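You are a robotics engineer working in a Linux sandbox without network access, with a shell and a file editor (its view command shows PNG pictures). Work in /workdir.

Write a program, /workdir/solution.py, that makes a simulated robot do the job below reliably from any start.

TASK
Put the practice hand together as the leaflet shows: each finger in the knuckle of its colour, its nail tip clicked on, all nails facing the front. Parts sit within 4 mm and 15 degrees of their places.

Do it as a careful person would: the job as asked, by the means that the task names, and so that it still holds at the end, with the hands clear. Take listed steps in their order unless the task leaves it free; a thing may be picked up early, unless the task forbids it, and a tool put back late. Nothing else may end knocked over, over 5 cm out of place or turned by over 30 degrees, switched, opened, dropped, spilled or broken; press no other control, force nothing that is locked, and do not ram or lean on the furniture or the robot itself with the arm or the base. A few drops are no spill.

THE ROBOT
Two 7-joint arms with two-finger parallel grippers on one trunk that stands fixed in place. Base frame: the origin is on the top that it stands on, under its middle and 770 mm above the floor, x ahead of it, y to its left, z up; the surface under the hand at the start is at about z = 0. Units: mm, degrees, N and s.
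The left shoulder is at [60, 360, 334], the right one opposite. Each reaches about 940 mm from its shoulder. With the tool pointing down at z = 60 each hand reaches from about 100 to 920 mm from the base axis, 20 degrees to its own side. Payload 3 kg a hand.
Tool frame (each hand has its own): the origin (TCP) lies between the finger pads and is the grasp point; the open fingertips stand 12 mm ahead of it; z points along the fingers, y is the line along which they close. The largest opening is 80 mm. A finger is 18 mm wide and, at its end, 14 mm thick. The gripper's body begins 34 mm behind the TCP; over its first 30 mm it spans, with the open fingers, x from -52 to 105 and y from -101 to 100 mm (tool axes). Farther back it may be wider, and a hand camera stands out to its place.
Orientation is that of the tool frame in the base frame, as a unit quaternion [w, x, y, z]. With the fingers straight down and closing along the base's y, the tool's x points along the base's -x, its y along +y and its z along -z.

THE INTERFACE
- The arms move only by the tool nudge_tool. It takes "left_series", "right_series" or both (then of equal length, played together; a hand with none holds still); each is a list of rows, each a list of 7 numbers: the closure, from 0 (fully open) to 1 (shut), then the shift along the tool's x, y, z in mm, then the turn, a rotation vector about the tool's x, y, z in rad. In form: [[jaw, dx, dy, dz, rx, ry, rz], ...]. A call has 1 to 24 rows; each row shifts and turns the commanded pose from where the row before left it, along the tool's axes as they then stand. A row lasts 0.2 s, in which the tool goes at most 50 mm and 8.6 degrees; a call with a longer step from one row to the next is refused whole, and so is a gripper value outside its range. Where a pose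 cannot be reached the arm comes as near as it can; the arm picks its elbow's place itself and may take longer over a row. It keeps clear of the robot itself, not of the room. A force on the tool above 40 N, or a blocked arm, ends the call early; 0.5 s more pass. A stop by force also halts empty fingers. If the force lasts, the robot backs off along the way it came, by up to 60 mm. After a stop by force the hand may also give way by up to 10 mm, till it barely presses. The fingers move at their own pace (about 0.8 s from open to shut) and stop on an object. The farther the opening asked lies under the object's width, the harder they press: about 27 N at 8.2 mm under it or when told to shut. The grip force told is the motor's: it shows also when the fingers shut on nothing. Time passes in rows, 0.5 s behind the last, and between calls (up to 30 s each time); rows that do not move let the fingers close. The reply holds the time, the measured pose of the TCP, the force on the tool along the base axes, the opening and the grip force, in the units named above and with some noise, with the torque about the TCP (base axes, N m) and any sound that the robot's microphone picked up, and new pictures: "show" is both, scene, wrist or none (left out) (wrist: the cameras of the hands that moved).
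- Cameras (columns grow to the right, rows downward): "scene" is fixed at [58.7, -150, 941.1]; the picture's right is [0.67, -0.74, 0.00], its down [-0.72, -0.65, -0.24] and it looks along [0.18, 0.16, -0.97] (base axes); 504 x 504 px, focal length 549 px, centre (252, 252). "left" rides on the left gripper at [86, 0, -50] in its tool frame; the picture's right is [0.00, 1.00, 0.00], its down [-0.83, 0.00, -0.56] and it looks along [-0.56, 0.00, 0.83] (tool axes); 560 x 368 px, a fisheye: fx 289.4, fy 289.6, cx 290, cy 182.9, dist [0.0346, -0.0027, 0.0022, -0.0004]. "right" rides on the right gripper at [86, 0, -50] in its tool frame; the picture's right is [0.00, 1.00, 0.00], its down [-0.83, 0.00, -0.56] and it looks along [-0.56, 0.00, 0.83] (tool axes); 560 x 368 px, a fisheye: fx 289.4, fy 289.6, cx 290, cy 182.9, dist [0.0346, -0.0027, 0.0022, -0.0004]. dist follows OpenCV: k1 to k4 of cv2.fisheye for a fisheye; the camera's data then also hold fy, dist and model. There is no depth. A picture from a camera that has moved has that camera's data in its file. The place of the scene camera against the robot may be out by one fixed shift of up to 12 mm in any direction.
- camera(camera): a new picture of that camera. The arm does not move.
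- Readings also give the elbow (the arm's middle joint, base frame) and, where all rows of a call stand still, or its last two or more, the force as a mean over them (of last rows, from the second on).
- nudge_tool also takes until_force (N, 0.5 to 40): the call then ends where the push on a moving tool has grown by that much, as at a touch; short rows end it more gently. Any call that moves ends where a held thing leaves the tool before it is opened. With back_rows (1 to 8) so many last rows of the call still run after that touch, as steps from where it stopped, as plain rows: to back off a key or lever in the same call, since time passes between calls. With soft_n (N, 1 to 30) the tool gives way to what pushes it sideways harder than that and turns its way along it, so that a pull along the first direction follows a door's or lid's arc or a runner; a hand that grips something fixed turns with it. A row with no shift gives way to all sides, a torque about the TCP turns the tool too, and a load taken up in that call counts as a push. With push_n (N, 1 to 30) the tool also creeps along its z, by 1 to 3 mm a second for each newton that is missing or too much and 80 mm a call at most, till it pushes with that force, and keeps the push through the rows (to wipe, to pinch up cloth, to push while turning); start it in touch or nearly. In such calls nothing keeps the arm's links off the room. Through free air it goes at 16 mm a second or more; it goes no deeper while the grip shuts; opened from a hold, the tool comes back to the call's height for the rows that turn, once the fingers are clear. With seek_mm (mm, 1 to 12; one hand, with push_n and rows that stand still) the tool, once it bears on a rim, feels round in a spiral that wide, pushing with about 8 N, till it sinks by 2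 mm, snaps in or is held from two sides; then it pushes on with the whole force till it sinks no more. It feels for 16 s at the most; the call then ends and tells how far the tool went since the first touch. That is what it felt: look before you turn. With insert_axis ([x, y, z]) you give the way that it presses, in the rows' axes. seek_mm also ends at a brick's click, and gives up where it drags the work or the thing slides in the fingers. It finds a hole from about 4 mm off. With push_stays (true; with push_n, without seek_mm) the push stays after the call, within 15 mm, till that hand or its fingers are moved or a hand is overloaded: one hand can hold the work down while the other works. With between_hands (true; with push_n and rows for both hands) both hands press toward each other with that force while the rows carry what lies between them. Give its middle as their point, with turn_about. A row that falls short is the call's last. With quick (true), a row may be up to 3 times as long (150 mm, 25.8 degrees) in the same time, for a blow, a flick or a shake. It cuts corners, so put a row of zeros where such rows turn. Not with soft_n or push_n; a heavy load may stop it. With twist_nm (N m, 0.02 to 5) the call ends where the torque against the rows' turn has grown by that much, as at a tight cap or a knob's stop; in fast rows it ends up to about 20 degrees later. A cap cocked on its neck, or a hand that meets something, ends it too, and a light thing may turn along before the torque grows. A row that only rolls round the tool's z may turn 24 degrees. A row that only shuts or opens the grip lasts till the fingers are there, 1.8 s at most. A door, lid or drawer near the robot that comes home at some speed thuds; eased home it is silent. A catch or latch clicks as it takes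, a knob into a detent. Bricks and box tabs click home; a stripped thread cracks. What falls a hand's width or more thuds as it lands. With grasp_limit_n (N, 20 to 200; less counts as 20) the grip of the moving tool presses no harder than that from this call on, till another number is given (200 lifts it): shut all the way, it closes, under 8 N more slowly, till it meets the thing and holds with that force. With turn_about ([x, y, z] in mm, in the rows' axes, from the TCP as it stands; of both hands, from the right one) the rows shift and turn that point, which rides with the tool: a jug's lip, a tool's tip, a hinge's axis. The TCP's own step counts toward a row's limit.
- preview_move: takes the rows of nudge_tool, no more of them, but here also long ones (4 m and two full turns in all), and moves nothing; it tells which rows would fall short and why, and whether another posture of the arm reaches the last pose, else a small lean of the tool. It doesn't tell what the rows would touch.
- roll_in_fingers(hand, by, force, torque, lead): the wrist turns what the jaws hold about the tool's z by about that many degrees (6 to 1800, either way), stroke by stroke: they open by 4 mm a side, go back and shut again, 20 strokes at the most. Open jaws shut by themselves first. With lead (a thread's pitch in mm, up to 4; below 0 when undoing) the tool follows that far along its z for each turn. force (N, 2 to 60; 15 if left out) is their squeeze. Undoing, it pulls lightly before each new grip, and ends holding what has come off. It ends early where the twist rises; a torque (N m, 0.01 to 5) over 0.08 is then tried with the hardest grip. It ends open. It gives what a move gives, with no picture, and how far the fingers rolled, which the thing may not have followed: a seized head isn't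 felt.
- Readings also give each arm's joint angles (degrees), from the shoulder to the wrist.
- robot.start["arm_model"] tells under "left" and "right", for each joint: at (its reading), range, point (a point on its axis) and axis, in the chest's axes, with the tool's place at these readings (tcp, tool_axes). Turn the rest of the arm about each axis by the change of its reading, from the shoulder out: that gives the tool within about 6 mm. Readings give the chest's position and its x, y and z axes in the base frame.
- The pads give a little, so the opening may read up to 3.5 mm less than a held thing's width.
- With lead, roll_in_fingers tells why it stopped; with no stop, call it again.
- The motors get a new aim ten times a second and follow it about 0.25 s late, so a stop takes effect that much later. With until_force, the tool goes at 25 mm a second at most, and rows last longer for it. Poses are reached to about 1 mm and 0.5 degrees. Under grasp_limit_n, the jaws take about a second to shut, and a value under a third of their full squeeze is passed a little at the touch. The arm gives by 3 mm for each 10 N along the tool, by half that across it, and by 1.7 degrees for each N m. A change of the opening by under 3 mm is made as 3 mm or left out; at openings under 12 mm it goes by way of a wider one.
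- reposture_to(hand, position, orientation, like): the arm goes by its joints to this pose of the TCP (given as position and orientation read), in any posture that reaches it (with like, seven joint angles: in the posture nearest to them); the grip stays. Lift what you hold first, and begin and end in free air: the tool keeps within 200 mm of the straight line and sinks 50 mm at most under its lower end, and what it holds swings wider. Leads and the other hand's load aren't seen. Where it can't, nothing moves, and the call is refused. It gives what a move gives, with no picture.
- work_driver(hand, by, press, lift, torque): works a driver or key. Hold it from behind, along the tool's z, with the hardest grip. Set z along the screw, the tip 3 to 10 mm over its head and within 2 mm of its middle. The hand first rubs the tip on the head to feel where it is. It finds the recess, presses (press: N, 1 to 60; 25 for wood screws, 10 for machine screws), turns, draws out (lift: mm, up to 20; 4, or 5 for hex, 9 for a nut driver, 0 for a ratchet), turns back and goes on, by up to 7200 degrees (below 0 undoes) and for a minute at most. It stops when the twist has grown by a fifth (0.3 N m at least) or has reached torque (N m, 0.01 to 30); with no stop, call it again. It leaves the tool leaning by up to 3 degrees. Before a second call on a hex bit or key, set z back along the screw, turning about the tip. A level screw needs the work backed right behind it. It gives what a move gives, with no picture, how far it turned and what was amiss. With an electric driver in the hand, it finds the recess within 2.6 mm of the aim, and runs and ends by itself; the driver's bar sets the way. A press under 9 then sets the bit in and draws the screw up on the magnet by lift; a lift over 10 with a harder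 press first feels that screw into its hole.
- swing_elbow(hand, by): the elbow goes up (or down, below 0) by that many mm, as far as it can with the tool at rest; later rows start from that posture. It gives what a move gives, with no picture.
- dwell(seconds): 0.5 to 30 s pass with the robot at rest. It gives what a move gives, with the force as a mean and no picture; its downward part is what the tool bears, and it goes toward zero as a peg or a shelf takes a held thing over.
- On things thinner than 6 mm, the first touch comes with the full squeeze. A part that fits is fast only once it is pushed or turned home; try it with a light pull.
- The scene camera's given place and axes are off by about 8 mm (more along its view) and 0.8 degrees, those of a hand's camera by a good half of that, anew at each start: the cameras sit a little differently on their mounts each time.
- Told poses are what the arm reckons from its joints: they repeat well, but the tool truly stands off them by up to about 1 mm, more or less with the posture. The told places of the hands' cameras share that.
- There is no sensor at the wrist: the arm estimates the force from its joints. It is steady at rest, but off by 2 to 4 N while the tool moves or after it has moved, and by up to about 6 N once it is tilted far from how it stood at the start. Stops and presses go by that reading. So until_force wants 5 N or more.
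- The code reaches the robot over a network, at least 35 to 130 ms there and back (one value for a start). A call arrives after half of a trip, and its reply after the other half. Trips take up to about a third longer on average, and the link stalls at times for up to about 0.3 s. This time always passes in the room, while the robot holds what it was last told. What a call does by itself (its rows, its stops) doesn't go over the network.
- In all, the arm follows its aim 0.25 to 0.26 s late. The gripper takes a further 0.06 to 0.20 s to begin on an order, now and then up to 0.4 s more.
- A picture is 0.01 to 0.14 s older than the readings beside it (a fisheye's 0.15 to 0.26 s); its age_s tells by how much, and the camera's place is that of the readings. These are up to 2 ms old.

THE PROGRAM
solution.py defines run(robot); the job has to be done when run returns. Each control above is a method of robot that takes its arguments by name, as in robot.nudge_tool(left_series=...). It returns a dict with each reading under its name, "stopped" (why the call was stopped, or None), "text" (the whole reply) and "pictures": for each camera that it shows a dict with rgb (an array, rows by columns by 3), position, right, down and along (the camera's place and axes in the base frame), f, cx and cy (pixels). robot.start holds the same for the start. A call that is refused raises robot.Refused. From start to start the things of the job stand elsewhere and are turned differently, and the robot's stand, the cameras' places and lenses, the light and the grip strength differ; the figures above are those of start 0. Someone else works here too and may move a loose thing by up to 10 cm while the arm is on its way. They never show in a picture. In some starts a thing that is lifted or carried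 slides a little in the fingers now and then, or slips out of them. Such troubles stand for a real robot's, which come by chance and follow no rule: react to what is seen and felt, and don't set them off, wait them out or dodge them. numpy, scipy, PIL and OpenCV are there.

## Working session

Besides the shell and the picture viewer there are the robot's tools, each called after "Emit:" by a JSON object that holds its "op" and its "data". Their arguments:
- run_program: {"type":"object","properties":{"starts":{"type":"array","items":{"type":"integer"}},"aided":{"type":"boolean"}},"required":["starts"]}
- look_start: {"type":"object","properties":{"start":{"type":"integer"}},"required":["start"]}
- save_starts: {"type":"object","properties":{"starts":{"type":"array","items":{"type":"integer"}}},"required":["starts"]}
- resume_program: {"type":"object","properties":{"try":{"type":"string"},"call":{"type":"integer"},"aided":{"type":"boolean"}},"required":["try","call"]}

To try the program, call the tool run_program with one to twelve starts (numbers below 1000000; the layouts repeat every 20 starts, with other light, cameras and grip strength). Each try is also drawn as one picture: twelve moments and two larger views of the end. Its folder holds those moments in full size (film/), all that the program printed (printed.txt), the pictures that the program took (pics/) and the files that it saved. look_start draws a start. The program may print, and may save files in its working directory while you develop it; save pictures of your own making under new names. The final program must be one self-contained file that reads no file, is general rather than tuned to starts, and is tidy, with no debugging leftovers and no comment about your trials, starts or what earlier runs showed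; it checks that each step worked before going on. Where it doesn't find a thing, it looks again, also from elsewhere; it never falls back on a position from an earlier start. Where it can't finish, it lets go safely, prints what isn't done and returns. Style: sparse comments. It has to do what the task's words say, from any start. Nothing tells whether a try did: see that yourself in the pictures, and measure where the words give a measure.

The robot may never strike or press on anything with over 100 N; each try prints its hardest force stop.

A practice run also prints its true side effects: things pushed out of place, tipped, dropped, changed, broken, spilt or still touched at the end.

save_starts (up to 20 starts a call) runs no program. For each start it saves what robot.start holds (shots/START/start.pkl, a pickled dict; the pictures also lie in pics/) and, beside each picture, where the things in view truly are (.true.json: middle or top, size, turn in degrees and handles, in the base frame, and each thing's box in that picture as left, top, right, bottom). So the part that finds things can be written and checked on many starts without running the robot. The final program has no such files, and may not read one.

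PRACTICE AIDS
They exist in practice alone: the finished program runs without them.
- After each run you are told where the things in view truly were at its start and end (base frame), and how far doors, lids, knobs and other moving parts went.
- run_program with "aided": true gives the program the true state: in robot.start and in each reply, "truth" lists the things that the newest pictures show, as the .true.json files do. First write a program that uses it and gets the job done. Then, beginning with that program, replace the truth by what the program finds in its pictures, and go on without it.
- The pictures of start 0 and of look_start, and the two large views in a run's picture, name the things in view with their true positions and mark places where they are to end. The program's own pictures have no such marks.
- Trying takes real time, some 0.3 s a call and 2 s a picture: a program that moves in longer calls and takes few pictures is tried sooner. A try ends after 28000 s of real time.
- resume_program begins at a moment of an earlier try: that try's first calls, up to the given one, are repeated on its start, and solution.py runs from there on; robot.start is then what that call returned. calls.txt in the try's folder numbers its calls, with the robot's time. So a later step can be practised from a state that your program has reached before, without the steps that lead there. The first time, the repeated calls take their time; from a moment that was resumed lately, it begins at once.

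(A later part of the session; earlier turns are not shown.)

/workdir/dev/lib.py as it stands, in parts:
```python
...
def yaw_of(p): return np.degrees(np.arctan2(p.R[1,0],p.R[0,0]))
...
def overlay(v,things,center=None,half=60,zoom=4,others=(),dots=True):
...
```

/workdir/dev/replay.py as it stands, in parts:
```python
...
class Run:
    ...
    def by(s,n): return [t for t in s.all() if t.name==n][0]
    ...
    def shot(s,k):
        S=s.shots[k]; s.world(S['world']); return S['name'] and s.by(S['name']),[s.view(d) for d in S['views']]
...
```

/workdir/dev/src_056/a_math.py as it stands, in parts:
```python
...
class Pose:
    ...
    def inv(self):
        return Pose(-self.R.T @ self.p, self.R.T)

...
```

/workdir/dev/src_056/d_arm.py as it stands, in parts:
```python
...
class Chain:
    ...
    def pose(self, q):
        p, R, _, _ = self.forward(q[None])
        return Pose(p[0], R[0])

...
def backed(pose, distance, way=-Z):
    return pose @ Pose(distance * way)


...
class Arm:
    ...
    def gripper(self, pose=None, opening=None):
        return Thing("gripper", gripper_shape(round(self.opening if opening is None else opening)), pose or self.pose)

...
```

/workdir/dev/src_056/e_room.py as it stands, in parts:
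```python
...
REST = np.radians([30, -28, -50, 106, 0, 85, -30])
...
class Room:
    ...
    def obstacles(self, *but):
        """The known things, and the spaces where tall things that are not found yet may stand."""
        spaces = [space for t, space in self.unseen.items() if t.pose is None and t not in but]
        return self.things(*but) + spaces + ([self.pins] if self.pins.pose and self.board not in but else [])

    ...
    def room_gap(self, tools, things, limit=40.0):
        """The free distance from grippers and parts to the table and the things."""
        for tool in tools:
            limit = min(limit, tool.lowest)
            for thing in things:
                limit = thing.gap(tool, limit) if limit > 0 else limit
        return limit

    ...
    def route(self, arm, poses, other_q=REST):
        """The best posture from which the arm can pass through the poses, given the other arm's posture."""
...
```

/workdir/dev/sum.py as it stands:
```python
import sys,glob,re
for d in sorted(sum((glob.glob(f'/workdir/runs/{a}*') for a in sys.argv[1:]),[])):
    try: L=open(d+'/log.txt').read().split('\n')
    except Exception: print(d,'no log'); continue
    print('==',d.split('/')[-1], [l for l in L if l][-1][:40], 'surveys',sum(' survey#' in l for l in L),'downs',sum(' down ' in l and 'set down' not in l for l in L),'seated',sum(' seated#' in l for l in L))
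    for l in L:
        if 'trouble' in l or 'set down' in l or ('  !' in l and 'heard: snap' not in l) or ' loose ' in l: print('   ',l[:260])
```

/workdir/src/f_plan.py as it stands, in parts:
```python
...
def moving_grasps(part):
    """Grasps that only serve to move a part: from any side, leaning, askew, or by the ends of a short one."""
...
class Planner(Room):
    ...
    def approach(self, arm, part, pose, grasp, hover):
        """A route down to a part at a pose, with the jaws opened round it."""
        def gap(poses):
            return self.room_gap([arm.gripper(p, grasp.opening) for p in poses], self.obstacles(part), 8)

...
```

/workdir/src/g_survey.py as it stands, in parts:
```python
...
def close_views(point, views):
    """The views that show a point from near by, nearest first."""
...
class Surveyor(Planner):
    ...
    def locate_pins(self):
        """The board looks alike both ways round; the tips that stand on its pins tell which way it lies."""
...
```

Emit:
{"op": "run_program", "data": {"starts": [172,173,174,175,176,177,178,179,180,181,182,183]}}

```text
start 172: the program ran to its end; ended at 786 s after 518 calls; force stops 0; side effects: none; picture: runs/065_start172/film.png
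truly, at the start (base frame, mm): practice hand middle [244.0, 12.0, 66.0], turned -161.0 degrees; practice thumb middle [313.0, 376.0, 10.0], turned -5.0 degrees; practice index finger middle [325.0, 171.0, 40.0], turned -110.0 degrees; practice middle finger middle [260.0, 254.0, 45.0], turned -82.0 degrees; practice ring finger middle [325.0, 226.0, 42.0], turned -65.0 degrees; red nail tip middle [249.0, -212.0, 31.0], turned -107.0 degrees; yellow nail tip middle [313.0, -242.0, 31.0], turned -82.0 degrees; green nail tip middle [236.0, -252.0, 21.0], turned 6.0 degrees; blue nail tip middle [315.0, -187.0, 31.0], turned -100.0 degrees; purple nail tip middle [312.0, -297.0, 31.0], turned -78.0 degrees; practice hand leaflet middle [570.0, -171.0, 133.0], turned -82.0 degrees; nail tip board middle [284.0, -241.0, 9.0], turned -92.0 degrees
truly, at the end (base frame, mm): practice hand middle [244.0, 12.0, 66.0], turned -161.0 degrees; practice thumb middle [311.0, 35.0, 98.0], turned -161.0 degrees; practice index finger middle [281.0, 25.0, 147.0], turned -161.0 degrees; practice middle finger middle [255.0, 16.0, 156.0], turned -159.0 degrees; practice ring finger middle [229.0, 8.0, 150.0], turned -161.0 degrees; practice little finger middle [205.0, -1.0, 133.0], turned -161.0 degrees; red nail tip middle [330.0, 41.0, 125.0], turned -160.0 degrees; yellow nail tip middle [286.0, 27.0, 191.0], turned -159.0 degrees; green nail tip middle [254.0, 17.0, 206.0], turned -163.0 degrees; blue nail tip middle [225.0, 7.0, 197.0], turned -159.0 degrees; purple nail tip middle [196.0, -3.0, 171.0], turned -162.0 degrees
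the practice hand is complete

start 173: the program ran to its end; ended at 661 s after 438 calls; force stops 0; side effects: none; picture: runs/065_start173/film.png
truly, at the start (base frame, mm): practice hand middle [285.0, -7.0, 66.0], turned -132.0 degrees; practice thumb middle [369.0, 236.0, 24.0], turned 37.0 degrees; practice index finger middle [279.0, 187.0, 40.0], turned -122.0 degrees; practice middle finger middle [232.0, 281.0, 45.0], turned -94.0 degrees; practice ring finger middle [290.0, 241.0, 42.0], turned -77.0 degrees; practice little finger middle [220.0, 226.0, 34.0], turned -112.0 degrees; red nail tip middle [244.0, -206.0, 31.0], turned -99.0 degrees; yellow nail tip middle [311.0, -227.0, 31.0], turned -74.0 degrees; green nail tip middle [249.0, -262.0, 31.0], turned -62.0 degrees; blue nail tip middle [306.0, -173.0, 31.0], turned -92.0 degrees; purple nail tip middle [317.0, -282.0, 31.0], turned -70.0 degrees; practice hand leaflet middle [603.0, -128.0, 133.0], turned -98.0 degrees; nail tip board middle [282.0, -230.0, 9.0], turned -84.0 degrees
truly, at the end (base frame, mm): practice hand middle [285.0, -7.0, 66.0], turned -132.0 degrees; practice thumb middle [331.0, 45.0, 98.0], turned -131.0 degrees; practice index finger middle [311.0, 22.0, 147.0], turned -132.0 degrees; practice middle finger middle [292.0, 1.0, 156.0], turned -134.0 degrees; practice ring finger middle [274.0, -20.0, 150.0], turned -131.0 degrees; practice little finger middle [257.0, -38.0, 133.0], turned -132.0 degrees; red nail tip middle [344.0, 61.0, 125.0], turned -130.0 degrees; yellow nail tip middle [314.0, 26.0, 192.0], turned -130.0 degrees; green nail tip middle [292.0, 1.0, 206.0], turned -132.0 degrees; blue nail tip middle [271.0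, -23.0, 197.0], turned -131.0 degrees; purple nail tip middle [251.0, -45.0, 170.0], turned -131.0 degrees
the practice hand is complete

start 174: the program ran to its end; ended at 738 s after 490 calls; force stops 0; side effects: none; picture: runs/065_start174/film.png
truly, at the start (base frame, mm): practice hand middle [271.0, -7.0, 66.0], turned -37.0 degrees; practice thumb middle [354.0, 296.0, 29.0], turned -73.0 degrees; practice index finger middle [362.0, 186.0, 40.0], turned -105.0 degrees; practice middle finger middle [291.0, 264.0, 45.0], turned -77.0 degrees; practice ring finger middle [358.0, 241.0, 42.0], turned -60.0 degrees; practice little finger middle [295.0, 208.0, 34.0], turned -95.0 degrees; red nail tip middle [221.0, -181.0, 21.0], turned -49.0 degrees; yellow nail tip middle [305.0, -216.0, 31.0], turned -85.0 degrees; green nail tip middle [238.0, -238.0, 31.0], turned -73.0 degrees; blue nail tip middle [310.0, -161.0, 31.0], turned -103.0 degrees; purple nail tip middle [283.0, -263.0, 20.0], turned -49.0 degrees; practice hand leaflet middle [639.0, -92.0, 133.0], turned -79.0 degrees; finger block middle [328.0, 239.0, 10.0], turned -85.0 degrees
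truly, at the end (base frame, mm): practice hand middle [271.0, -7.0, 66.0], turned -37.0 degrees; practice thumb middle [215.0, 35.0, 98.0], turned -37.0 degrees; practice index finger middle [240.0, 16.0, 147.0], turned -38.0 degrees; practice middle finger middle [262.0, 0.0, 156.0], turned -36.0 degrees; practice ring finger middle [284.0, -16.0, 150.0], turned -37.0 degrees; practice little finger middle [304.0, -32.0, 133.0], turned -38.0 degrees; red nail tip middle [199.0, 47.0, 125.0], turned -37.0 degrees; yellow nail tip middle [235.0, 19.0, 192.0], turned -35.0 degrees; green nail tip middle [261.0, 0.0, 206.0], turned -34.0 degrees; blue nail tip middle [287.0, -19.0, 197.0], turned -36.0 degrees; purple nail tip middle [312.0, -38.0, 170.0], turned -39.0 degrees
the practice hand is complete

start 175: the program ran to its end; ended at 1448 s after 801 calls; force stops 0; side effects: none; picture: runs/065_start175/film.png
truly, at the start (base frame, mm): practice hand middle [266.0, -24.0, 66.0], turned -101.0 degrees; practice thumb middle [319.0, 289.0, 29.0], turned -84.0 degrees; practice index finger middle [309.0, 179.0, 40.0], turned -116.0 degrees; practice middle finger middle [252.0, 268.0, 45.0], turned -88.0 degrees; practice ring finger middle [314.0, 234.0, 42.0], turned -71.0 degrees; practice little finger middle [246.0, 213.0, 34.0], turned -106.0 degrees; red nail tip middle [241.0, -198.0, 21.0], turned -123.0 degrees; yellow nail tip middle [314.0, -240.0, 31.0], turned -73.0 degrees; green nail tip middle [253.0, -276.0, 31.0], turned -61.0 degrees; blue nail tip middle [288.0, -122.0, 8.0], turned 90.0 degrees; purple nail tip middle [338.0, -302.0, 20.0], turned 41.0 degrees; practice hand leaflet middle [620.0, -84.0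, 133.0], turned -103.0 degrees; nail tip board middle [285.0, -244.0, 9.0], turned -83.0 degrees
truly, at the end (base frame, mm): practice hand middle [266.0, -24.0, 66.0], turned -101.0 degrees; practice thumb middle [280.0, 45.0, 98.0], turned -102.0 degrees; practice index finger middle [273.0, 14.0, 147.0], turned -105.0 degrees; practice middle finger middle [268.0, -13.0, 156.0], turned -100.0 degrees; practice ring finger middle [263.0, -40.0, 150.0], turned -103.0 degrees; practice little finger middle [257.0, -65.0, 133.0], turned -102.0 degrees; red nail tip middle [284.0, 64.0, 125.0], turned -102.0 degrees; yellow nail tip middle [274.0, 19.0, 191.0], turned -102.0 degrees; green nail tip middle [268.0, -13.0, 206.0], turned -101.0 degrees; blue nail tip middle [262.0, -44.0, 197.0], turned -104.0 degrees; purple nail tip middle [255.0, -74.0, 170.0], turned -100.0 degrees
the little finger is not seen in the right hand
the little finger is not as it was
the practice hand is complete

start 176: the program ran to its end; ended at 3347 s after 1760 calls; force stops 0; side effects: none; picture: runs/065_start176/film.png
truly, at the start (base frame, mm): practice hand middle [300.0, -34.0, 66.0], turned -78.0 degrees; practice thumb middle [331.0, 261.0, 29.0], turned -90.0 degrees; practice index finger middle [308.0, 153.0, 40.0], turned -122.0 degrees; practice middle finger middle [262.0, 248.0, 45.0], turned -94.0 degrees; practice ring finger middle [320.0, 207.0, 42.0], turned -77.0 degrees; practice little finger middle [250.0, 193.0, 34.0], turned -112.0 degrees; red nail tip middle [238.0, -201.0, 31.0], turned -103.0 degrees; yellow nail tip middle [302.0, -240.0, 20.0], turned 98.0 degrees; green nail tip middle [241.0, -285.0, 21.0],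 turned -98.0 degrees; blue nail tip middle [302.0, -172.0, 31.0], turned -96.0 degrees; purple nail tip middle [306.0, -282.0, 31.0], turned -74.0 degrees; practice hand leaflet middle [579.0, -136.0, 133.0], turned -72.0 degrees
truly, at the end (base frame, mm): practice hand middle [300.0, -34.0, 66.0], turned -78.0 degrees; practice thumb middle [286.0, 35.0, 98.0], turned -79.0 degrees; practice index finger middle [292.0, 3.0, 147.0], turned -78.0 degrees; practice middle finger middle [298.0, -23.0, 156.0], turned -78.0 degrees; practice ring finger middle [303.0, -49.0, 150.0], turned -78.0 degrees; practice little finger middle [309.0, -76.0, 133.0], turned -77.0 degrees; red nail tip middle [282.0, 54.0, 125.0], turned -76.0 degrees; yellow nail tip middle [291.0, 9.0, 192.0], turned -79.0 degrees; green nail tip middle [383.0, -38.0, 9.0], turned 31.0 degrees; blue nail tip middle [304.0, -53.0, 197.0], turned -79.0 degrees; purple nail tip middle [310.0, -87.0, 170.0], turned -77.0 degrees; practice hand leaflet middle [579.0, -136.0, 133.0], turned -72.0 degrees; nail tip board middle [274.0, -228.0, 9.0], turned -88.0 degrees
truly, parts that move: make-up case lid turns from 0 (shut) to 100 (open) degrees: -0 at the start, -0 to -0 on the way, -0 at the end; white drawer unit middle drawer slides from 0 (shut) to 250 (open) mm: -0 at the start, -0 to -0 on the way, -0 at the end; white drawer unit bottom drawer slides from 0 (shut) to 250 (open) mm: -0 at the start, -0 to -0 on the way, -0 at the end; white drawer unit top drawer slides from 0 (shut) to 250 (open) mm: 0 at the start, 0 to 0 on the way, 0 at the end
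the middle nail tip slipped out
the right arm was stopped: stopped in row 7 (right hand): the force on the tool changed by as much as was asked; the commanded pose now lies on the row's line, as far along as the tool got
the right arm was stopped: stopped in row 7 (right hand): the force on the tool changed by as much as was asked; the commanded pose now lies on the row's line, as far along as the tool got
no part that is due can be found and reached
no part that is due can be found and reached
too many troubles

start 177: the program ran to its end; ended at 1393 s after 854 calls; force stops 0; side effects: none; picture: runs/065_start177/film.png
truly, at the start (base frame, mm): practice hand middle [277.0, 11.0, 66.0], turned -77.0 degrees; practice thumb middle [172.0, 297.0, 10.0], turned -98.0 degrees; practice index finger middle [327.0, 167.0, 40.0], turned -109.0 degrees; practice middle finger middle [260.0, 249.0, 45.0], turned -81.0 degrees; practice ring finger middle [325.0, 222.0, 42.0], turned -64.0 degrees; practice little finger middle [261.0, 193.0, 34.0], turned -99.0 degrees; red nail tip middle [223.0, -211.0, 21.0], turned 160.0 degrees; yellow nail tip middle [294.0, -235.0, 20.0], turned 110.0 degrees; green nail tip middle [239.0, -273.0, 31.0], turned -72.0 degrees; blue nail tip middle [310.0, -195.0, 31.0], turned -102.0 degrees; purple nail tip middle [302.0, -305.0, 31.0], turned -80.0 degrees; practice hand leaflet middle [650.0, -88.0, 133.0], turned -82.0 degrees; nail tip board middle [276.0, -248.0, 9.0], turned -94.0 degrees; finger block middle [296.0, 222.0, 10.0], turned -89.0 degrees
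truly, at the end (base frame, mm): practice hand middle [277.0, 11.0, 66.0], turned -77.0 degrees; practice thumb middle [261.0, 79.0, 98.0], turned -77.0 degrees; practice index finger middle [268.0, 48.0, 147.0], turned -77.0 degrees; practice middle finger middle [274.0, 22.0, 156.0], turned -76.0 degrees; practice ring finger middle [280.0, -5.0, 150.0], turned -77.0 degrees; practice little finger middle [286.0, -29.0, 133.0], turned -77.0 degrees; red nail tip middle [256.0, 99.0, 125.0], turned -77.0 degrees; yellow nail tip middle [266.0, 54.0, 192.0], turned -77.0 degrees; green nail tip middle [274.0, 22.0, 206.0], turned -77.0 degrees; blue nail tip middle [281.0, -9.0, 197.0], turned -78.0 degrees; purple nail tip middle [288.0, -38.0, 170.0], turned -77.0 degrees
truly, parts that move: make-up case lid turns from 0 (shut) to 100 (open) degrees: -0 at the start, -0 to -0 on the way, -0 at the end; sand satin eyeshadow palette lid turns from 0 (shut) to 115 (open) degrees: -0 at the start, -0 to -0 on the way, -0 at the end; white drawer unit top drawer slides from 0 (shut) to 250 (open) mm: 0 at the start, 0 to 0 on the way, 0 at the end; white drawer unit middle drawer slides from 0 (shut) to 250 (open) mm: -0 at the start, -0 to -0 on the way, -0 at the end; cocoa matte eyeshadow palette lid turns from 0 (shut) to 115 (open) degrees: -0 at the start, -0 to -0 on the way, -0 at the end
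the practice hand is complete

start 178: the program ran to its end; ended at 696 s after 465 calls; force stops 0; side effects: none; picture: runs/065_start178/film.png
truly, at the start (base frame, mm): practice hand middle [264.0, -2.0, 66.0], turned -79.0 degrees; practice thumb middle [358.0, 278.0, 29.0], turned -75.0 degrees; practice index finger middle [362.0, 168.0, 40.0], turned -107.0 degrees; practice middle finger middle [294.0, 248.0, 45.0], turned -79.0 degrees; practice ring finger middle [360.0, 223.0, 42.0], turned -62.0 degrees; practice little finger middle [296.0, 192.0, 34.0], turned -97.0 degrees; red nail tip middle [230.0, -197.0, 31.0], turned -110.0 degrees; yellow nail tip middle [292.0, -231.0, 31.0], turned -85.0 degrees; green nail tip middle [226.0, -237.0, 21.0], turned -101.0 degrees; blue nail tip middle [297.0, -176.0, 31.0], turned -103.0 degrees; purple nail tip middle [287.0, -286.0, 31.0], turned -81.0 degrees; practice hand leaflet middle [592.0, -79.0, 133.0], turned -96.0 degrees; nail tip board middle [262.0, -228.0, 9.0], turned -95.0 degrees; finger block middle [330.0, 221.0, 10.0], turned -87.0 degrees
truly, at the end (base frame, mm): practice hand middle [264.0, -2.0, 66.0], turned -79.0 degrees; practice thumb middle [250.0, 67.0, 98.0], turned -79.0 degrees; practice index finger middle [256.0, 36.0, 147.0], turned -79.0 degrees; practice middle finger middle [262.0, 9.0, 156.0], turned -79.0 degrees; practice ring finger middle [267.0, -17.0, 150.0], turned -79.0 degrees; practice little finger middle [271.0, -43.0, 133.0], turned -80.0 degrees; red nail tip middle [246.0, 86.0, 125.0], turned -77.0 degrees; yellow nail tip middle [255.0, 41.0, 192.0], turned -78.0 degrees; green nail tip middle [261.0, 9.0, 206.0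], turned -81.0 degrees; blue nail tip middle [267.0, -21.0, 197.0], turned -79.0 degrees; purple nail tip middle [273.0, -52.0, 170.0], turned -80.0 degrees
the practice hand is complete

start 179: the program ran to its end; ended at 896 s after 570 calls; force stops 0; side effects: none; picture: runs/065_start179/film.png
truly, at the start (base frame, mm): practice hand middle [307.0, -30.0, 66.0], turned -108.0 degrees; practice thumb middle [200.0, 182.0, 10.0], turned 87.0 degrees; practice index finger middle [328.0, 180.0, 40.0], turned -112.0 degrees; practice middle finger middle [265.0, 265.0, 45.0], turned -84.0 degrees; practice ring finger middle [329.0, 235.0, 42.0], turned -67.0 degrees; practice little finger middle [263.0, 209.0, 34.0], turned -102.0 degrees; red nail tip middle [253.0, -200.0, 31.0], turned -106.0 degrees; yellow nail tip middle [318.0, -229.0, 31.0], turned -81.0 degrees; green nail tip middle [252.0, -256.0, 31.0], turned -69.0 degrees; blue nail tip middle [329.0, -186.0, 20.0], turned -49.0 degrees; purple nail tip middle [331.0, -268.0, 20.0], turned -78.0 degrees; practice hand leaflet middle [607.0, -130.0, 133.0], turned -100.0 degrees; finger block middle [299.0, 236.0, 10.0], turned -92.0 degrees
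truly, at the end (base frame, mm): practice hand middle [307.0, -30.0, 66.0], turned -108.0 degrees; practice thumb middle [329.0, 37.0, 98.0], turned -109.0 degrees; practice index finger middle [319.0, 7.0, 147.0], turned -107.0 degrees; practice middle finger middle [310.0, -19.0, 156.0], turned -108.0 degrees; practice ring finger middle [302.0, -45.0, 150.0], turned -109.0 degrees; practice little finger middle [294.0, -70.0, 133.0], turned -109.0 degrees; red nail tip middle [335.0, 56.0, 125.0], turned -108.0 degrees; yellow nail tip middle [320.0, 12.0, 191.0], turned -106.0 degrees; green nail tip middle [310.0, -19.0, 206.0], turned -108.0 degrees; blue nail tip middle [300.0, -49.0, 197.0], turned -110.0 degrees; purple nail tip middle [291.0, -78.0, 171.0], turned -106.0 degrees
the practice hand is complete

start 180: the program ran to its end; ended at 819 s after 532 calls; force stops 0; side effects: none; picture: runs/065_start180/film.png
truly, at the start (base frame, mm): practice hand middle [256.0, 20.0, 66.0], turned -91.0 degrees; practice thumb middle [354.0, 272.0, 29.0], turned -91.0 degrees; practice index finger middle [329.0, 164.0, 40.0], turned -123.0 degrees; practice middle finger middle [284.0, 260.0, 45.0], turned -95.0 degrees; practice ring finger middle [341.0, 218.0, 42.0], turned -78.0 degrees; practice little finger middle [272.0, 205.0, 34.0], turned -113.0 degrees; red nail tip middle [249.0, -212.0, 31.0], turned -118.0 degrees; yellow nail tip middle [287.0, -240.0, 20.0], turned 167.0 degrees; green nail tip middle [245.0, -278.0, 21.0], turned -127.0 degrees; blue nail tip middle [318.0, -201.0, 31.0], turned -111.0 degrees; purple nail tip middle [293.0, -308.0, 31.0], turned -89.0 degrees; practice hand leaflet middle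 [597.0, -126.0, 133.0], turned -103.0 degrees; hair roller middle [350.0, -754.0, 133.0], turned -180.0 degrees; finger block middle [312.0, 225.0, 10.0], turned -103.0 degrees; nail tip board middle [277.0, -248.0, 9.0], turned -103.0 degrees
truly, at the end (base frame, mm): practice hand middle [256.0, 20.0, 66.0], turned -92.0 degrees; practice thumb middle [258.0, 90.0, 98.0], turned -92.0 degrees; practice index finger middle [257.0, 58.0, 147.0], turned -91.0 degrees; practice middle finger middle [256.0, 31.0, 156.0], turned -91.0 degrees; practice ring finger middle [255.0, 4.0, 150.0], turned -92.0 degrees; practice little finger middle [255.0, -22.0, 133.0], turned -92.0 degrees; red nail tip middle [258.0, 110.0, 125.0], turned -91.0 degrees; yellow nail tip middle [257.0, 64.0, 192.0], turned -93.0 degrees; green nail tip middle [256.0, 31.0, 206.0], turned -94.0 degrees; blue nail tip middle [255.0, 0.0, 197.0], turned -91.0 degrees; purple nail tip middle [254.0, -31.0, 170.0], turned -91.0 degrees
the practice hand is complete

start 181: the program ran to its end; ended at 750 s after 480 calls; force stops 0; side effects: none; picture: runs/065_start181/film.png
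truly, at the start (base frame, mm): practice hand middle [244.0, -8.0, 66.0], turned -105.0 degrees; practice thumb middle [346.0, 368.0, 10.0], turned -1.0 degrees; practice index finger middle [329.0, 174.0, 40.0], turned -112.0 degrees; practice middle finger middle [267.0, 259.0, 45.0], turned -84.0 degrees; practice ring finger middle [331.0, 229.0, 42.0], turned -67.0 degrees; practice little finger middle [265.0, 203.0, 34.0], turned -102.0 degrees; red nail tip middle [222.0, -195.0, 31.0], turned -102.0 degrees; yellow nail tip middle [288.0, -220.0, 31.0], turned -77.0 degrees; green nail tip middle [225.0, -251.0, 31.0], turned -65.0 degrees; blue nail tip middle [286.0, -165.0, 31.0], turned -95.0 degrees; purple nail tip middle [291.0, -275.0, 31.0], turned -73.0 degrees; practice hand leaflet middle [614.0, -90.0, 133.0], turned -93.0 degrees; finger block middle [301.0, 230.0, 10.0], turned -92.0 degrees
truly, at the end (base frame, mm): practice hand middle [244.0, -8.0, 66.0], turned -105.0 degrees; practice thumb middle [262.0, 60.0, 98.0], turned -105.0 degrees; practice index finger middle [254.0, 29.0, 147.0], turned -106.0 degrees; practice middle finger middle [247.0, 2.0, 156.0], turned -107.0 degrees; practice ring finger middle [240.0, -24.0, 150.0], turned -106.0 degrees; practice little finger middle [233.0, -48.0, 133.0], turned -104.0 degrees; red nail tip middle [266.0, 79.0, 125.0], turned -106.0 degrees; yellow nail tip middle [255.0, 35.0, 192.0], turned -104.0 degrees; green nail tip middle [246.0, 2.0, 206.0], turned -106.0 degrees; blue nail tip middle [238.0, -27.0, 197.0], turned -105.0 degrees; purple nail tip middle [230.0, -57.0, 170.0], turned -103.0 degrees
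the practice hand is complete

start 182: the program ran to its end; ended at 738 s after 493 calls; force stops 0; side effects: none; picture: runs/065_start182/film.png
truly, at the start (base frame, mm): practice hand middle [274.0, 33.0, 66.0], turned -82.0 degrees; practice thumb middle [300.0, 366.0, 10.0], turned -178.0 degrees; practice index finger middle [325.0, 171.0, 40.0], turned -110.0 degrees; practice middle finger middle [260.0, 254.0, 45.0], turned -82.0 degrees; practice ring finger middle [325.0, 226.0, 42.0], turned -65.0 degrees; practice little finger middle [260.0, 198.0, 34.0], turned -100.0 degrees; red nail tip middle [251.0, -215.0, 21.0], turned 150.0 degrees; yellow nail tip middle [324.0, -235.0, 31.0], turned -81.0 degrees; green nail tip middle [259.0, -262.0, 31.0], turned -69.0 degrees; blue nail tip middle [325.0, -180.0, 31.0], turned -99.0 degrees; purple nail tip middle [323.0, -290.0, 31.0], turned -77.0 degrees; practice hand leaflet middle [598.0, -145.0, 133.0], turned -107.0 degrees; nail tip board middle [294.0, -234.0, 9.0], turned -91.0 degrees
truly, at the end (base frame, mm): practice hand middle [274.0, 33.0, 66.0], turned -82.0 degrees; practice thumb middle [264.0, 103.0, 98.0], turned -82.0 degrees; practice index finger middle [268.0, 72.0, 147.0], turned -82.0 degrees; practice middle finger middle [272.0, 44.0, 156.0], turned -81.0 degrees; practice ring finger middle [277.0, 17.0, 150.0], turned -82.0 degrees; practice little finger middle [280.0, -8.0, 133.0], turned -82.0 degrees; red nail tip middle [260.0, 123.0, 125.0], turned -80.0 degrees; yellow nail tip middle [267.0, 77.0, 191.0], turned -81.0 degrees; green nail tip middle [272.0, 44.0, 206.0], turned -81.0 degrees; blue nail tip middle [277.0, 13.0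, 197.0], turned -82.0 degrees; purple nail tip middle [281.0, -17.0, 170.0], turned -82.0 degrees
the practice hand is complete

start 183: the program ran to its end; ended at 921 s after 562 calls; force stops 0; side effects: none; picture: runs/065_start183/film.png
truly, at the start (base frame, mm): practice hand middle [243.0, 23.0, 66.0], turned -126.0 degrees; practice thumb middle [364.0, 286.0, 29.0], turned -96.0 degrees; practice index finger middle [329.0, 182.0, 40.0], turned -128.0 degrees; practice middle finger middle [293.0, 281.0, 45.0], turned -100.0 degrees; practice ring finger middle [346.0, 234.0, 42.0], turned -83.0 degrees; practice little finger middle [276.0, 228.0, 34.0], turned -118.0 degrees; red nail tip middle [236.0, -219.0, 31.0], turned -110.0 degrees; yellow nail tip middle [298.0, -253.0, 31.0], turned -85.0 degrees; green nail tip middle [231.0, -275.0, 31.0], turned -73.0 degrees; blue nail tip middle [280.0, -206.0, 20.0], turned -79.0 degrees; purple nail tip middle [293.0, -308.0, 31.0], turned -81.0 degrees; practice hand leaflet middle [615.0, -128.0, 133.0], turned -83.0 degrees; finger block middle [318.0, 243.0, 10.0], turned -108.0 degrees; nail tip board middle [269.0, -251.0, 9.0], turned -95.0 degrees
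truly, at the end (base frame, mm): practice hand middle [244.0, 23.0, 66.0], turned -126.0 degrees; practice thumb middle [284.0, 80.0, 98.0], turned -126.0 degrees; practice index finger middle [266.0, 55.0, 147.0], turned -127.0 degrees; practice middle finger middle [250.0, 32.0, 156.0], turned -126.0 degrees; practice ring finger middle [234.0, 10.0, 150.0], turned -126.0 degrees; practice little finger middle [219.0, -10.0, 133.0], turned -126.0 degrees; red nail tip middle [296.0, 97.0, 125.0], turned -121.0 degrees; yellow nail tip middle [269.0, 59.0, 192.0], turned -125.0 degrees; green nail tip middle [249.0, 33.0, 206.0], turned -123.0 degrees; blue nail tip middle [232.0, 7.0, 197.0], turned -124.0 degrees; purple nail tip middle [214.0, -18.0, 171.0], turned -123.0 degrees
the practice hand is complete
```

```bash
cd /workdir; grep -h "inspect#\|pushed" runs/065_*/log.txt | cut -d' ' -f4- | sed 's/practice hand//' | awk '{printf "%s | ", $0; if (NR%2==0) print ""}'; echo; python3 dev/sum.py 065_start175 | cut -c1-200; grep -v "swing\|swung\|  step\|shares\| load#\| base#\|socket\| down [0-9-]\|snap\|^     \|bases\|either\|calibrated" runs/065_start176/log.txt | cut -c1-200 | sed -n '/slipped/,$p' | head -90
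```

```text
inspect#96  middle 0.0 ring -0.6 index -1.2 little 4.5 thumb 2.6 | pushed [-0.37 -0.33  0.3 ] [-1.3 -1.  -0.6] | 
inspect#97  middle 0.0 ring -1.0 index -1.0 little -0.3 thumb 2.7 | inspect#91  middle 0.0 ring -0.7 index -1.1 little 0.2 thumb 2.4 | 
inspect#95  middle 0.0 ring -1.2 index -0.7 little 0.3 thumb 3.7 | inspect#117  middle 0.0 ring -0.8 index -1.3 little 0.4 thumb 2.2 | 
inspect#100  middle 0.0 ring -1.2 index -0.9 little 3.9 thumb 3.2 | pushed [ 0.32 -0.08 -0.08] [ 1.9 -0.7 -0.6] | 
inspect#101  middle 0.0 ring -1.0 index -0.8 little -0.4 thumb 3.0 | inspect#94  middle 0.0 ring -0.9 index -1.1 little 0.3 thumb 2.9 | 
inspect#102  middle 0.0 ring -0.7 index -0.6 little 0.1 thumb 3.2 | inspect#95  middle 0.0 ring -1.2 index -1.3 little -0.0 thumb 3.2 | 
inspect#93  middle 0.0 ring -1.1 index -0.7 little 4.1 thumb 3.4 | pushed [ 0.26 -0.35  0.79] [ 2.4  1.  -0.1] | 
inspect#94  middle 0.0 ring -1.1 index -0.9 little -0.1 thumb 3.1 | inspect#95  middle 0.0 ring -0.8 index -0.6 little 0.3 thumb 3.6 | 
inspect#94  middle 0.0 ring -1.3 index -0.5 little 4.1 thumb 2.3 | pushed [-0.14  0.1   0.59] [-0.9 -1.7 -0.7] | 
inspect#95  middle 0.0 ring -1.1 index -0.6 little -0.2 thumb 3.0 | 
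== 065_start175 c800 t1448 r1449 end surveys 3 downs 16 seated 10
    c205 t338 r375 loose 0.00 0.00 0.25 0.00
    c205 t338 r375 trouble#30 the little finger is not seen in the right hand @ assemble:1704 step:1731 fetch:1761 fit_load:1801
    c249 t411 r471 loose 0.00 0.00 0.98 0.00
    c252 t416 r480 loose 0.44 0.00 0.43 0.36
    c255 t420 r486 loose 0.42 0.00 0.29 0.43
    c263 t432 r502 loose 0.15 0.70 0.55 0.71
    c268 t439 r513 set down little finger [438.97 150.75  68.83]
    c269 t443 r517   !refused [ 55.  -8.   9. 136.  79.  22. -94.] [-14.  26.  -5. -32. -43.  40. -15.]
    c296 t528 r604 trouble#41 the little finger is not as it was @ assemble:1704 step:1731 fetch:1752
    c392 t734 r823 set down little finger [439.48 117.09  13.46]
    c531 t1043 r1081 set down ring nail tip [436.73 119.29  19.87]
c371 t590 r701 trouble#75 the middle nail tip slipped out @ assemble:1704 step:1720 hand_over:1810 take_over:1185 travel:1114 go:937 line:925 play:916 read:900
c438 t702 r802 confirm middle nail tip 0.00 [357.   9.  10.]
c438 t702 r802 confirm index nail tip 0.84 [ 302. -240.   22.]
c438 t702 r802 parts 2 1 1
c452 t732 r825 confirm middle nail tip 0.78 [357.   8.  10.]
c452 t732 r825 parts 1 0 0
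c452 t732 r825 survey#76 
c452 t732 r863 shove middle nail tip right [326.09  30.75  30.21] [345.87  17.16  30.21] [-0.28 -0.41 -0.87]
c458 t781 r880 trouble#77 the right arm was stopped: stopped in row 7 (right hand): the force on the tool changed by as much as was asked; the commanded pose now lies on the row's line, as far along a
c525 t896 r964 confirm middle nail tip 0.00 [365.   1.  11.]
c525 t896 r965 confirm index nail tip 0.81 [ 302. -240.   21.]
c525 t896 r965 parts 2 1 1
c541 t930 r984 confirm middle nail tip 0.74 [366.   1.  10.]
c541 t930 r984 parts 1 0 0
c541 t930 r984 survey#78 
c541 t930 r1014 shove middle nail tip right [338.73  27.54  30.21] [356.76  11.7   30.21] [-0.33 -0.38 -0.87]
c546 t977 r1028 trouble#79 the right arm was stopped: stopped in row 7 (right hand): the force on the tool changed by as much as was asked; the commanded pose now lies on the row's line, as far along 
c621 t1108 r1111 confirm middle nail tip 0.00 [373.  -2.  10.]
c621 t1108 r1111 confirm index nail tip 0.87 [ 302. -240.   21.]
c621 t1108 r1111 parts 2 1 1
c637 t1143 r1130 confirm middle nail tip 0.72 [373.  -2.   9.]
c637 t1143 r1130 parts 1 0 0
c637 t1143 r1130 survey#80 
c637 t1143 r1151 shove middle nail tip left [366.87  40.32  15.55] [371.72  16.82  15.53] [-0.19 -0.17 -0.97]
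c659 t1214 r1180 confirm middle nail tip 0.76 [375. -19.   9.]
c659 t1214 r1180 parts 1 0 0
c659 t1214 r1201 shove middle nail tip left [343.77   3.1   30.21] [362.57 -11.81  30.21] [-0.31 -0.39 -0.87]
c670 t1264 r1224 parts 0 1 0
c726 t1356 r1290 confirm middle nail tip 0.74 [376. -20.   9.]
c726 t1356 r1290 parts 1 1 1
c740 t1381 r1307 confirm middle nail tip 0.71 [376. -20.   9.]
c740 t1381 r1307 parts 1 0 0
c740 t1381 r1328 shove middle nail tip left [370.04  21.93  15.54] [374.9   -1.57  15.52] [-0.19 -0.17 -0.97]
c764 t1457 r1359 confirm middle nail tip 0.72 [379. -37.   9.]
c764 t1457 r1359 parts 1 0 0
c764 t1457 r1386 shove middle nail tip right [389.83 -76.73  15.57] [385.29 -53.17  15.57] [-0.2  -0.17 -0.97]
c783 t1530 r1412 parts 0 1 0
c840 t1614 r1471 confirm middle nail tip 0.84 [376. -30.   9.]
c840 t1614 r1471 parts 1 1 1
c848 t1629 r1481 confirm middle nail tip 0.71 [376. -30.   9.]
c848 t1629 r1481 parts 1 0 0
c848 t1629 r1506 shove middle nail tip right [390.75 -67.42  15.47] [385.9  -43.92  15.49] [-0.19 -0.17 -0.97]
c870 t1706 r1539 confirm middle nail tip 0.35 [375. -17.  19.]
c870 t1706 r1539 parts 1 1 1
c882 t1725 r1549 confirm middle nail tip 0.74 [372. -24.   9.]
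c882 t1725 r1549 parts 1 0 0
c882 t1725 r1572 shove middle nail tip left [365.8   18.89  15.53] [370.65  -4.61  15.52] [-0.19 -0.17 -0.97]
c903 t1798 r1601 parts 0 1 0
c965 t1896 r1662 confirm middle nail tip 0.74 [383. -38.  10.]
c965 t1896 r1662 parts 1 0 0
c965 t1896 r1673 shove middle nail tip left [365.87 -78.39  30.35] [373.41 -55.61  30.35] [-0.14  0.69 -0.71]
c975 t1940 r1687 parts 0 1 0
c1028 t2019 r1737 confirm middle nail tip 0.78 [384. -38.   9.]
c1028 t2019 r1737 parts 1 1 1
c1028 t2019 r1738 confirm middle nail tip 0.78 [384. -38.   9.]
c1028 t2019 r1738 parts 1 0 0
c1028 t2019 r1747 shove middle nail tip right [366.3  -78.31  30.35] [373.8  -55.52  30.35] [-0.14  0.69 -0.71]
c1041 t2062 r1762 parts 0 1 0
c1100 t2147 r1811 confirm middle nail tip 0.71 [384. -38.   9.]
c1100 t2147 r1811 parts 1 1 1
c1100 t2147 r1812 confirm middle nail tip 0.71 [384. -38.   9.]
c1100 t2147 r1812 parts 1 0 0
c1100 t2147 r1822 shove middle nail tip right [366.43 -78.59  30.35] [373.96 -55.8   30.35] [-0.14  0.69 -0.71]
c1114 t2198 r1840 parts 0 1 0
c1173 t2291 r1903 confirm middle nail tip 0.00 [384. -36.  10.]
c1173 t2291 r1903 parts 1 1 1
c1173 t2291 r1904 confirm middle nail tip 0.00 [384. -36.  10.]
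c1173 t2291 r1904 parts 1 1 0
c1173 t2291 r1905 parts 0 1 0
c1230 t2388 r1966 parts 0 1 0
c1253 t2428 r2000   !wild [-38.   1.  38.  -0.   1.   0.  -1.]
c1288 t2484 r2039 parts 0 1 0
c1340 t2577 r2107 parts 0 1 0
c1381 t2646 r2152 parts 0 1 0
c1381 t2646 r2152 confirm middle nail tip 0.00 [298. -23. 214.]
c1381 t2646 r2175 fetch index nail tip left 14.00 False
c1392 t2693 r2195 fit#81 index nail tip 0.82 [-0.64 -0.45  0.01 -0.18  0.05 -1.7 ]
c1396 t2699 r2198 grip -1.20 [-0.22 -0.4  -0.21] [0.2 0.9 1.2]
c1400 t2704 r2223 handover index nail tip 7.21 [334.09   6.66 269.05] [330.   -10.35 292.2 ]
c1413 t2744 r2250 fit#83 index nail tip 0.79 [ 0.31 -0.3   0.78  0.62  0.81 -2.6 ]
c1417 t2750 r2254 grip -0.30 [ 0.55 -0.36  0.59] [ 1.4 -1.3  0.8]
c1443 t2783 r2289 seated#91 index nail tip
c1444 t2784 r2290 trouble#92 no part that is due can be found and reached @ assemble:1704 step:1737
c1512 t2894 r2364 confirm middle nail tip 0.00 [383. -38.   9.]
c1512 t2894 r2364 parts 1 1 1
c1520 t2913 r2374 confirm middle nail tip 0.75 [383. -38.   9.]
c1520 t2913 r2374 parts 1 0 0
c1520 t2913 r2374 survey#93 
c1520 t2913 r2398 shove middle nail tip left [373.16 -78.23  28.21] [380.66 -55.43  28.21] [-0.37 -0.33 -0.87]
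c1531 t2969 r2418 parts 0 1 0
```

```bash
cd /workdir/dev; cat > t139.py <<'EOF'
from replay import *
import collections
r=Run('065_start176'); j=r.job
ims=[]
for k in (76,78,80,93):
    _,vs=r.shot(k); p=r.by('middle nail tip'); j.locate_pins()
    for a in j.arms: a.q=REST.copy(); a.pose=a.aim=a.chain.pose(REST); a.opening=32
    print(k,p.centre,p.pose.R[:,2],'nail',-p.pose.R[:,1],'hand-local',j.hand.pose.inv(p.centre),'gap',j.hand.gap(p,60),'leaflet',j.leaflet.pose.p,yaw_of(j.leaflet.pose))
    c=collections.Counter()
    for g in moving_grasps(p):
        tool=p.pose@g.pose; a=j.arms[0]
        gr=[a.gripper(backed(tool,d),g.opening) for d in (0,18,36)]
        gaps={t.name:j.room_gap(gr,[t],8) for t in j.obstacles(p)}
        n=min(gaps,key=gaps.get)
        if gaps[n]<0.5: c[n]+=1
        elif not any(j.route(a,[backed(tool,36),tool]) for a in j.arms): c['route']+=1
        elif not any(j.approach(a,p,p.pose,g,36) for a in j.arms): c['entry']+=1
        else: c['ok']+=1
    print(dict(c))
    for v in close_views(p.centre,vs)[:2]:
        if k in(76,93): ims.append(overlay(v,[p,j.hand,j.leaflet],None,zoom=1)[::-1,::-1])
cv2.imwrite('/tmp/v.png',np.vstack([np.hstack(ims[:2]),np.hstack(ims[2:4])]))
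EOF
python3 t139.py; sed -n 1,35p ../src/e_room.py; sed -n 58,89p ../src/e_room.py
```

```text
76 [356.64   7.63   9.77] [ 0.18 -0.98  0.01] nail [-0.21 -0.05 -0.98] hand-local [-29.3   63.61   9.67] gap 0.12611007690429688 leaflet [ 485.64 -166.22    0.  ] -71.53734856737523
{'practice hand': 381, 'thumb finger': 113, 'index finger': 2, 'leaflet': 56, 'thumb nail tip': 23, 'finger block': 1}
78 [366.24   1.03  10.16] [ 0.06 -1.    0.01] nail [-0.73 -0.05 -0.68] hand-local [-20.72  71.65  10.17] gap 6.041791915893555 leaflet [ 488.11 -166.16    0.  ] -72.48222989098178
{'practice hand': 395, 'thumb finger': 84, 'leaflet': 70, 'thumb nail tip': 26, 'route': 1}
80 [372.88  -1.52   8.94] [ 0.15 -0.99 -0.  ] nail [-0.98 -0.15 -0.14] hand-local [-16.8   77.43   8.84] gap 12.804485321044922 leaflet [ 488.4  -165.79    0.  ] -72.00965201584405
{'practice hand': 336, 'leaflet': 56, 'thumb finger': 34, 'thumb nail tip': 8}
93 [383.4  -37.88   8.91] [ 0.45 -0.89 -0.01] nail [-0.88 -0.44 -0.16] hand-local [20.76 80.54  8.49] gap 10.626208305358887 leaflet [ 487.45 -165.45    0.  ] -72.82058864572673
{'practice hand': 339, 'leaflet': 86, 'little nail tip': 6, 'route': 3}


# The room: what stands where, and safe ways through it.

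Route = namedtuple("Route", "cost arm q poses last_q")
REST = np.radians([30, -28, -50, 106, 0, 85, -30])
LINK_ROOM, TOOL_ROOM = 25, 10
FREE_SPACE = np.array([770, 700, 900])
MAST = np.array([(5, 0, 50, 70), (40, 0, 120, 35)] + [(12 - 0.18 * z, 0, z, 25) for z in range(130, 900, 30)])


def joint_steps(a, b, size):
    return np.linspace(a, b, 2 + int(np.abs((b - a) * (1, 1, 1, 1, 0.6, 0.6, 0.4)).max() / size))[1:]


class Room:
    def __init__(self, robot):
        self.setbacks = 0
        self.arms = [Arm(robot, "left"), Arm(robot, "right")]
        self.hand = Thing("practice hand", hand_shape())
        self.block = Thing("finger block", plate_shape(20))
        self.board = Thing("nail tip board", plate_shape(12))
        self.pins = Thing("pins", pins_shape())
        self.leaflet = Thing("leaflet", leaflet_shape())
        self.bases = [self.hand, self.block, self.board]
        self.fingers = [Part(digit, False) for digit in DIGITS]
        self.tips = [Part(digit, True) for digit in DIGITS]
        self.parts = self.fingers + self.tips
        self.unseen = {thing: Thing(thing.name, Shape([Piece(OTHER, box(x, y, (0, 265)))], 40), Pose())
                       for thing, x, y in ((self.hand, (190, 420), (-170, 170)),
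                                           (self.leaflet, (420, 800), (-420, 420)))}
        self.columns = [Thing("arm", Shape([Piece(OTHER, lathe([(0, 85), (40, 75), (330, 68)]))], 40),
                              shift(*arm.chain.shoulder[:2])) for arm in self.arms]
        self.random = np.random.default_rng(0)

    def clearance(self, part):
        return part.lowest - self.floor(part.centre)

    def room_gap(self, tools, things, limit=40.0):
        """The free distance from grippers and parts to the table and the things."""
        for tool in tools:
            limit = min(limit, tool.lowest)
            for thing in things:
                limit = thing.gap(tool, limit) if limit > 0 else limit
        return limit

    def arm_gap(self, arm, q, other_q):
        """How much more room than it needs an arm in a posture has to the robot itself and the tall things."""
        other = self.other(arm)
        mine, theirs = arm.chain.spheres(q), other.chain.spheres(other_q)
        moving, radii = mine[TRUNK_LINKS:], LINK_RADII[TRUNK_LINKS:]
        balls = np.vstack([np.c_[theirs, LINK_RADII], MAST])
        seated = [np.r_[part.centre, part.shape.radius] for part in self.parts if part.seated and part.pose]
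        avoided = np.vstack([balls + (0, 0, 0, LINK_ROOM - TOOL_ROOM), *seated])
        gaps = [(np.linalg.norm(moving[:, None] - avoided[:, :3], axis=2) - radii[:, None] - avoided[:, 3]).min()]
        own = np.linalg.norm(mine[FOREARM:, None] - mine[:TRUNK_LINKS], axis=2) - LINK_RADII[:TRUNK_LINKS]
        gaps.append((own.min(1) - LINK_RADII[FOREARM:]).min() - LINK_ROOM + TOOL_ROOM)
        balls = np.vstack([balls, np.c_[mine, LINK_RADII][:TRUNK_LINKS + 2]])
        gripper = arm.gripper(arm.chain.pose(q), 40)
        gaps.append((gripper.shape.tree.query(gripper.pose.inv(balls[:, :3]))[0] - balls[:, 3]).min())
        reach = np.vstack([np.abs(moving) + radii[:, None], np.abs(gripper.pose(gripper.shape.corners))])
        gaps += [(FREE_SPACE - reach).min(), (moving[:, 2] - radii).min(), gripper.pose.p[0] - 80]
        tall = self.obstacles(self.block, self.board, *self.parts)
        for thing in [other.gripper(other.chain.pose(other_q), 40), *tall]:
            gaps.append((thing.shape.gap(thing.pose.inv(moving)) - radii).min())
        return min(gaps) - TOOL_ROOM
Traceback (most recent call last):
  File "/workdir/dev/t139.py", line 22, in <module>
    cv2.imwrite('/tmp/v.png',np.vstack([np.hstack(ims[:2]),np.hstack(ims[2:4])]))
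                             ~~~~~~~~~^^^^^^^^^^^^^^^^^^^^^^^^^^^^^^^^^^^^^^^^^^
ValueError: all the input array dimensions except for the concatenation axis must match exactly, but along dimension 1, the array at index 0 has size 1120 and the array at index 1 has size 560
```

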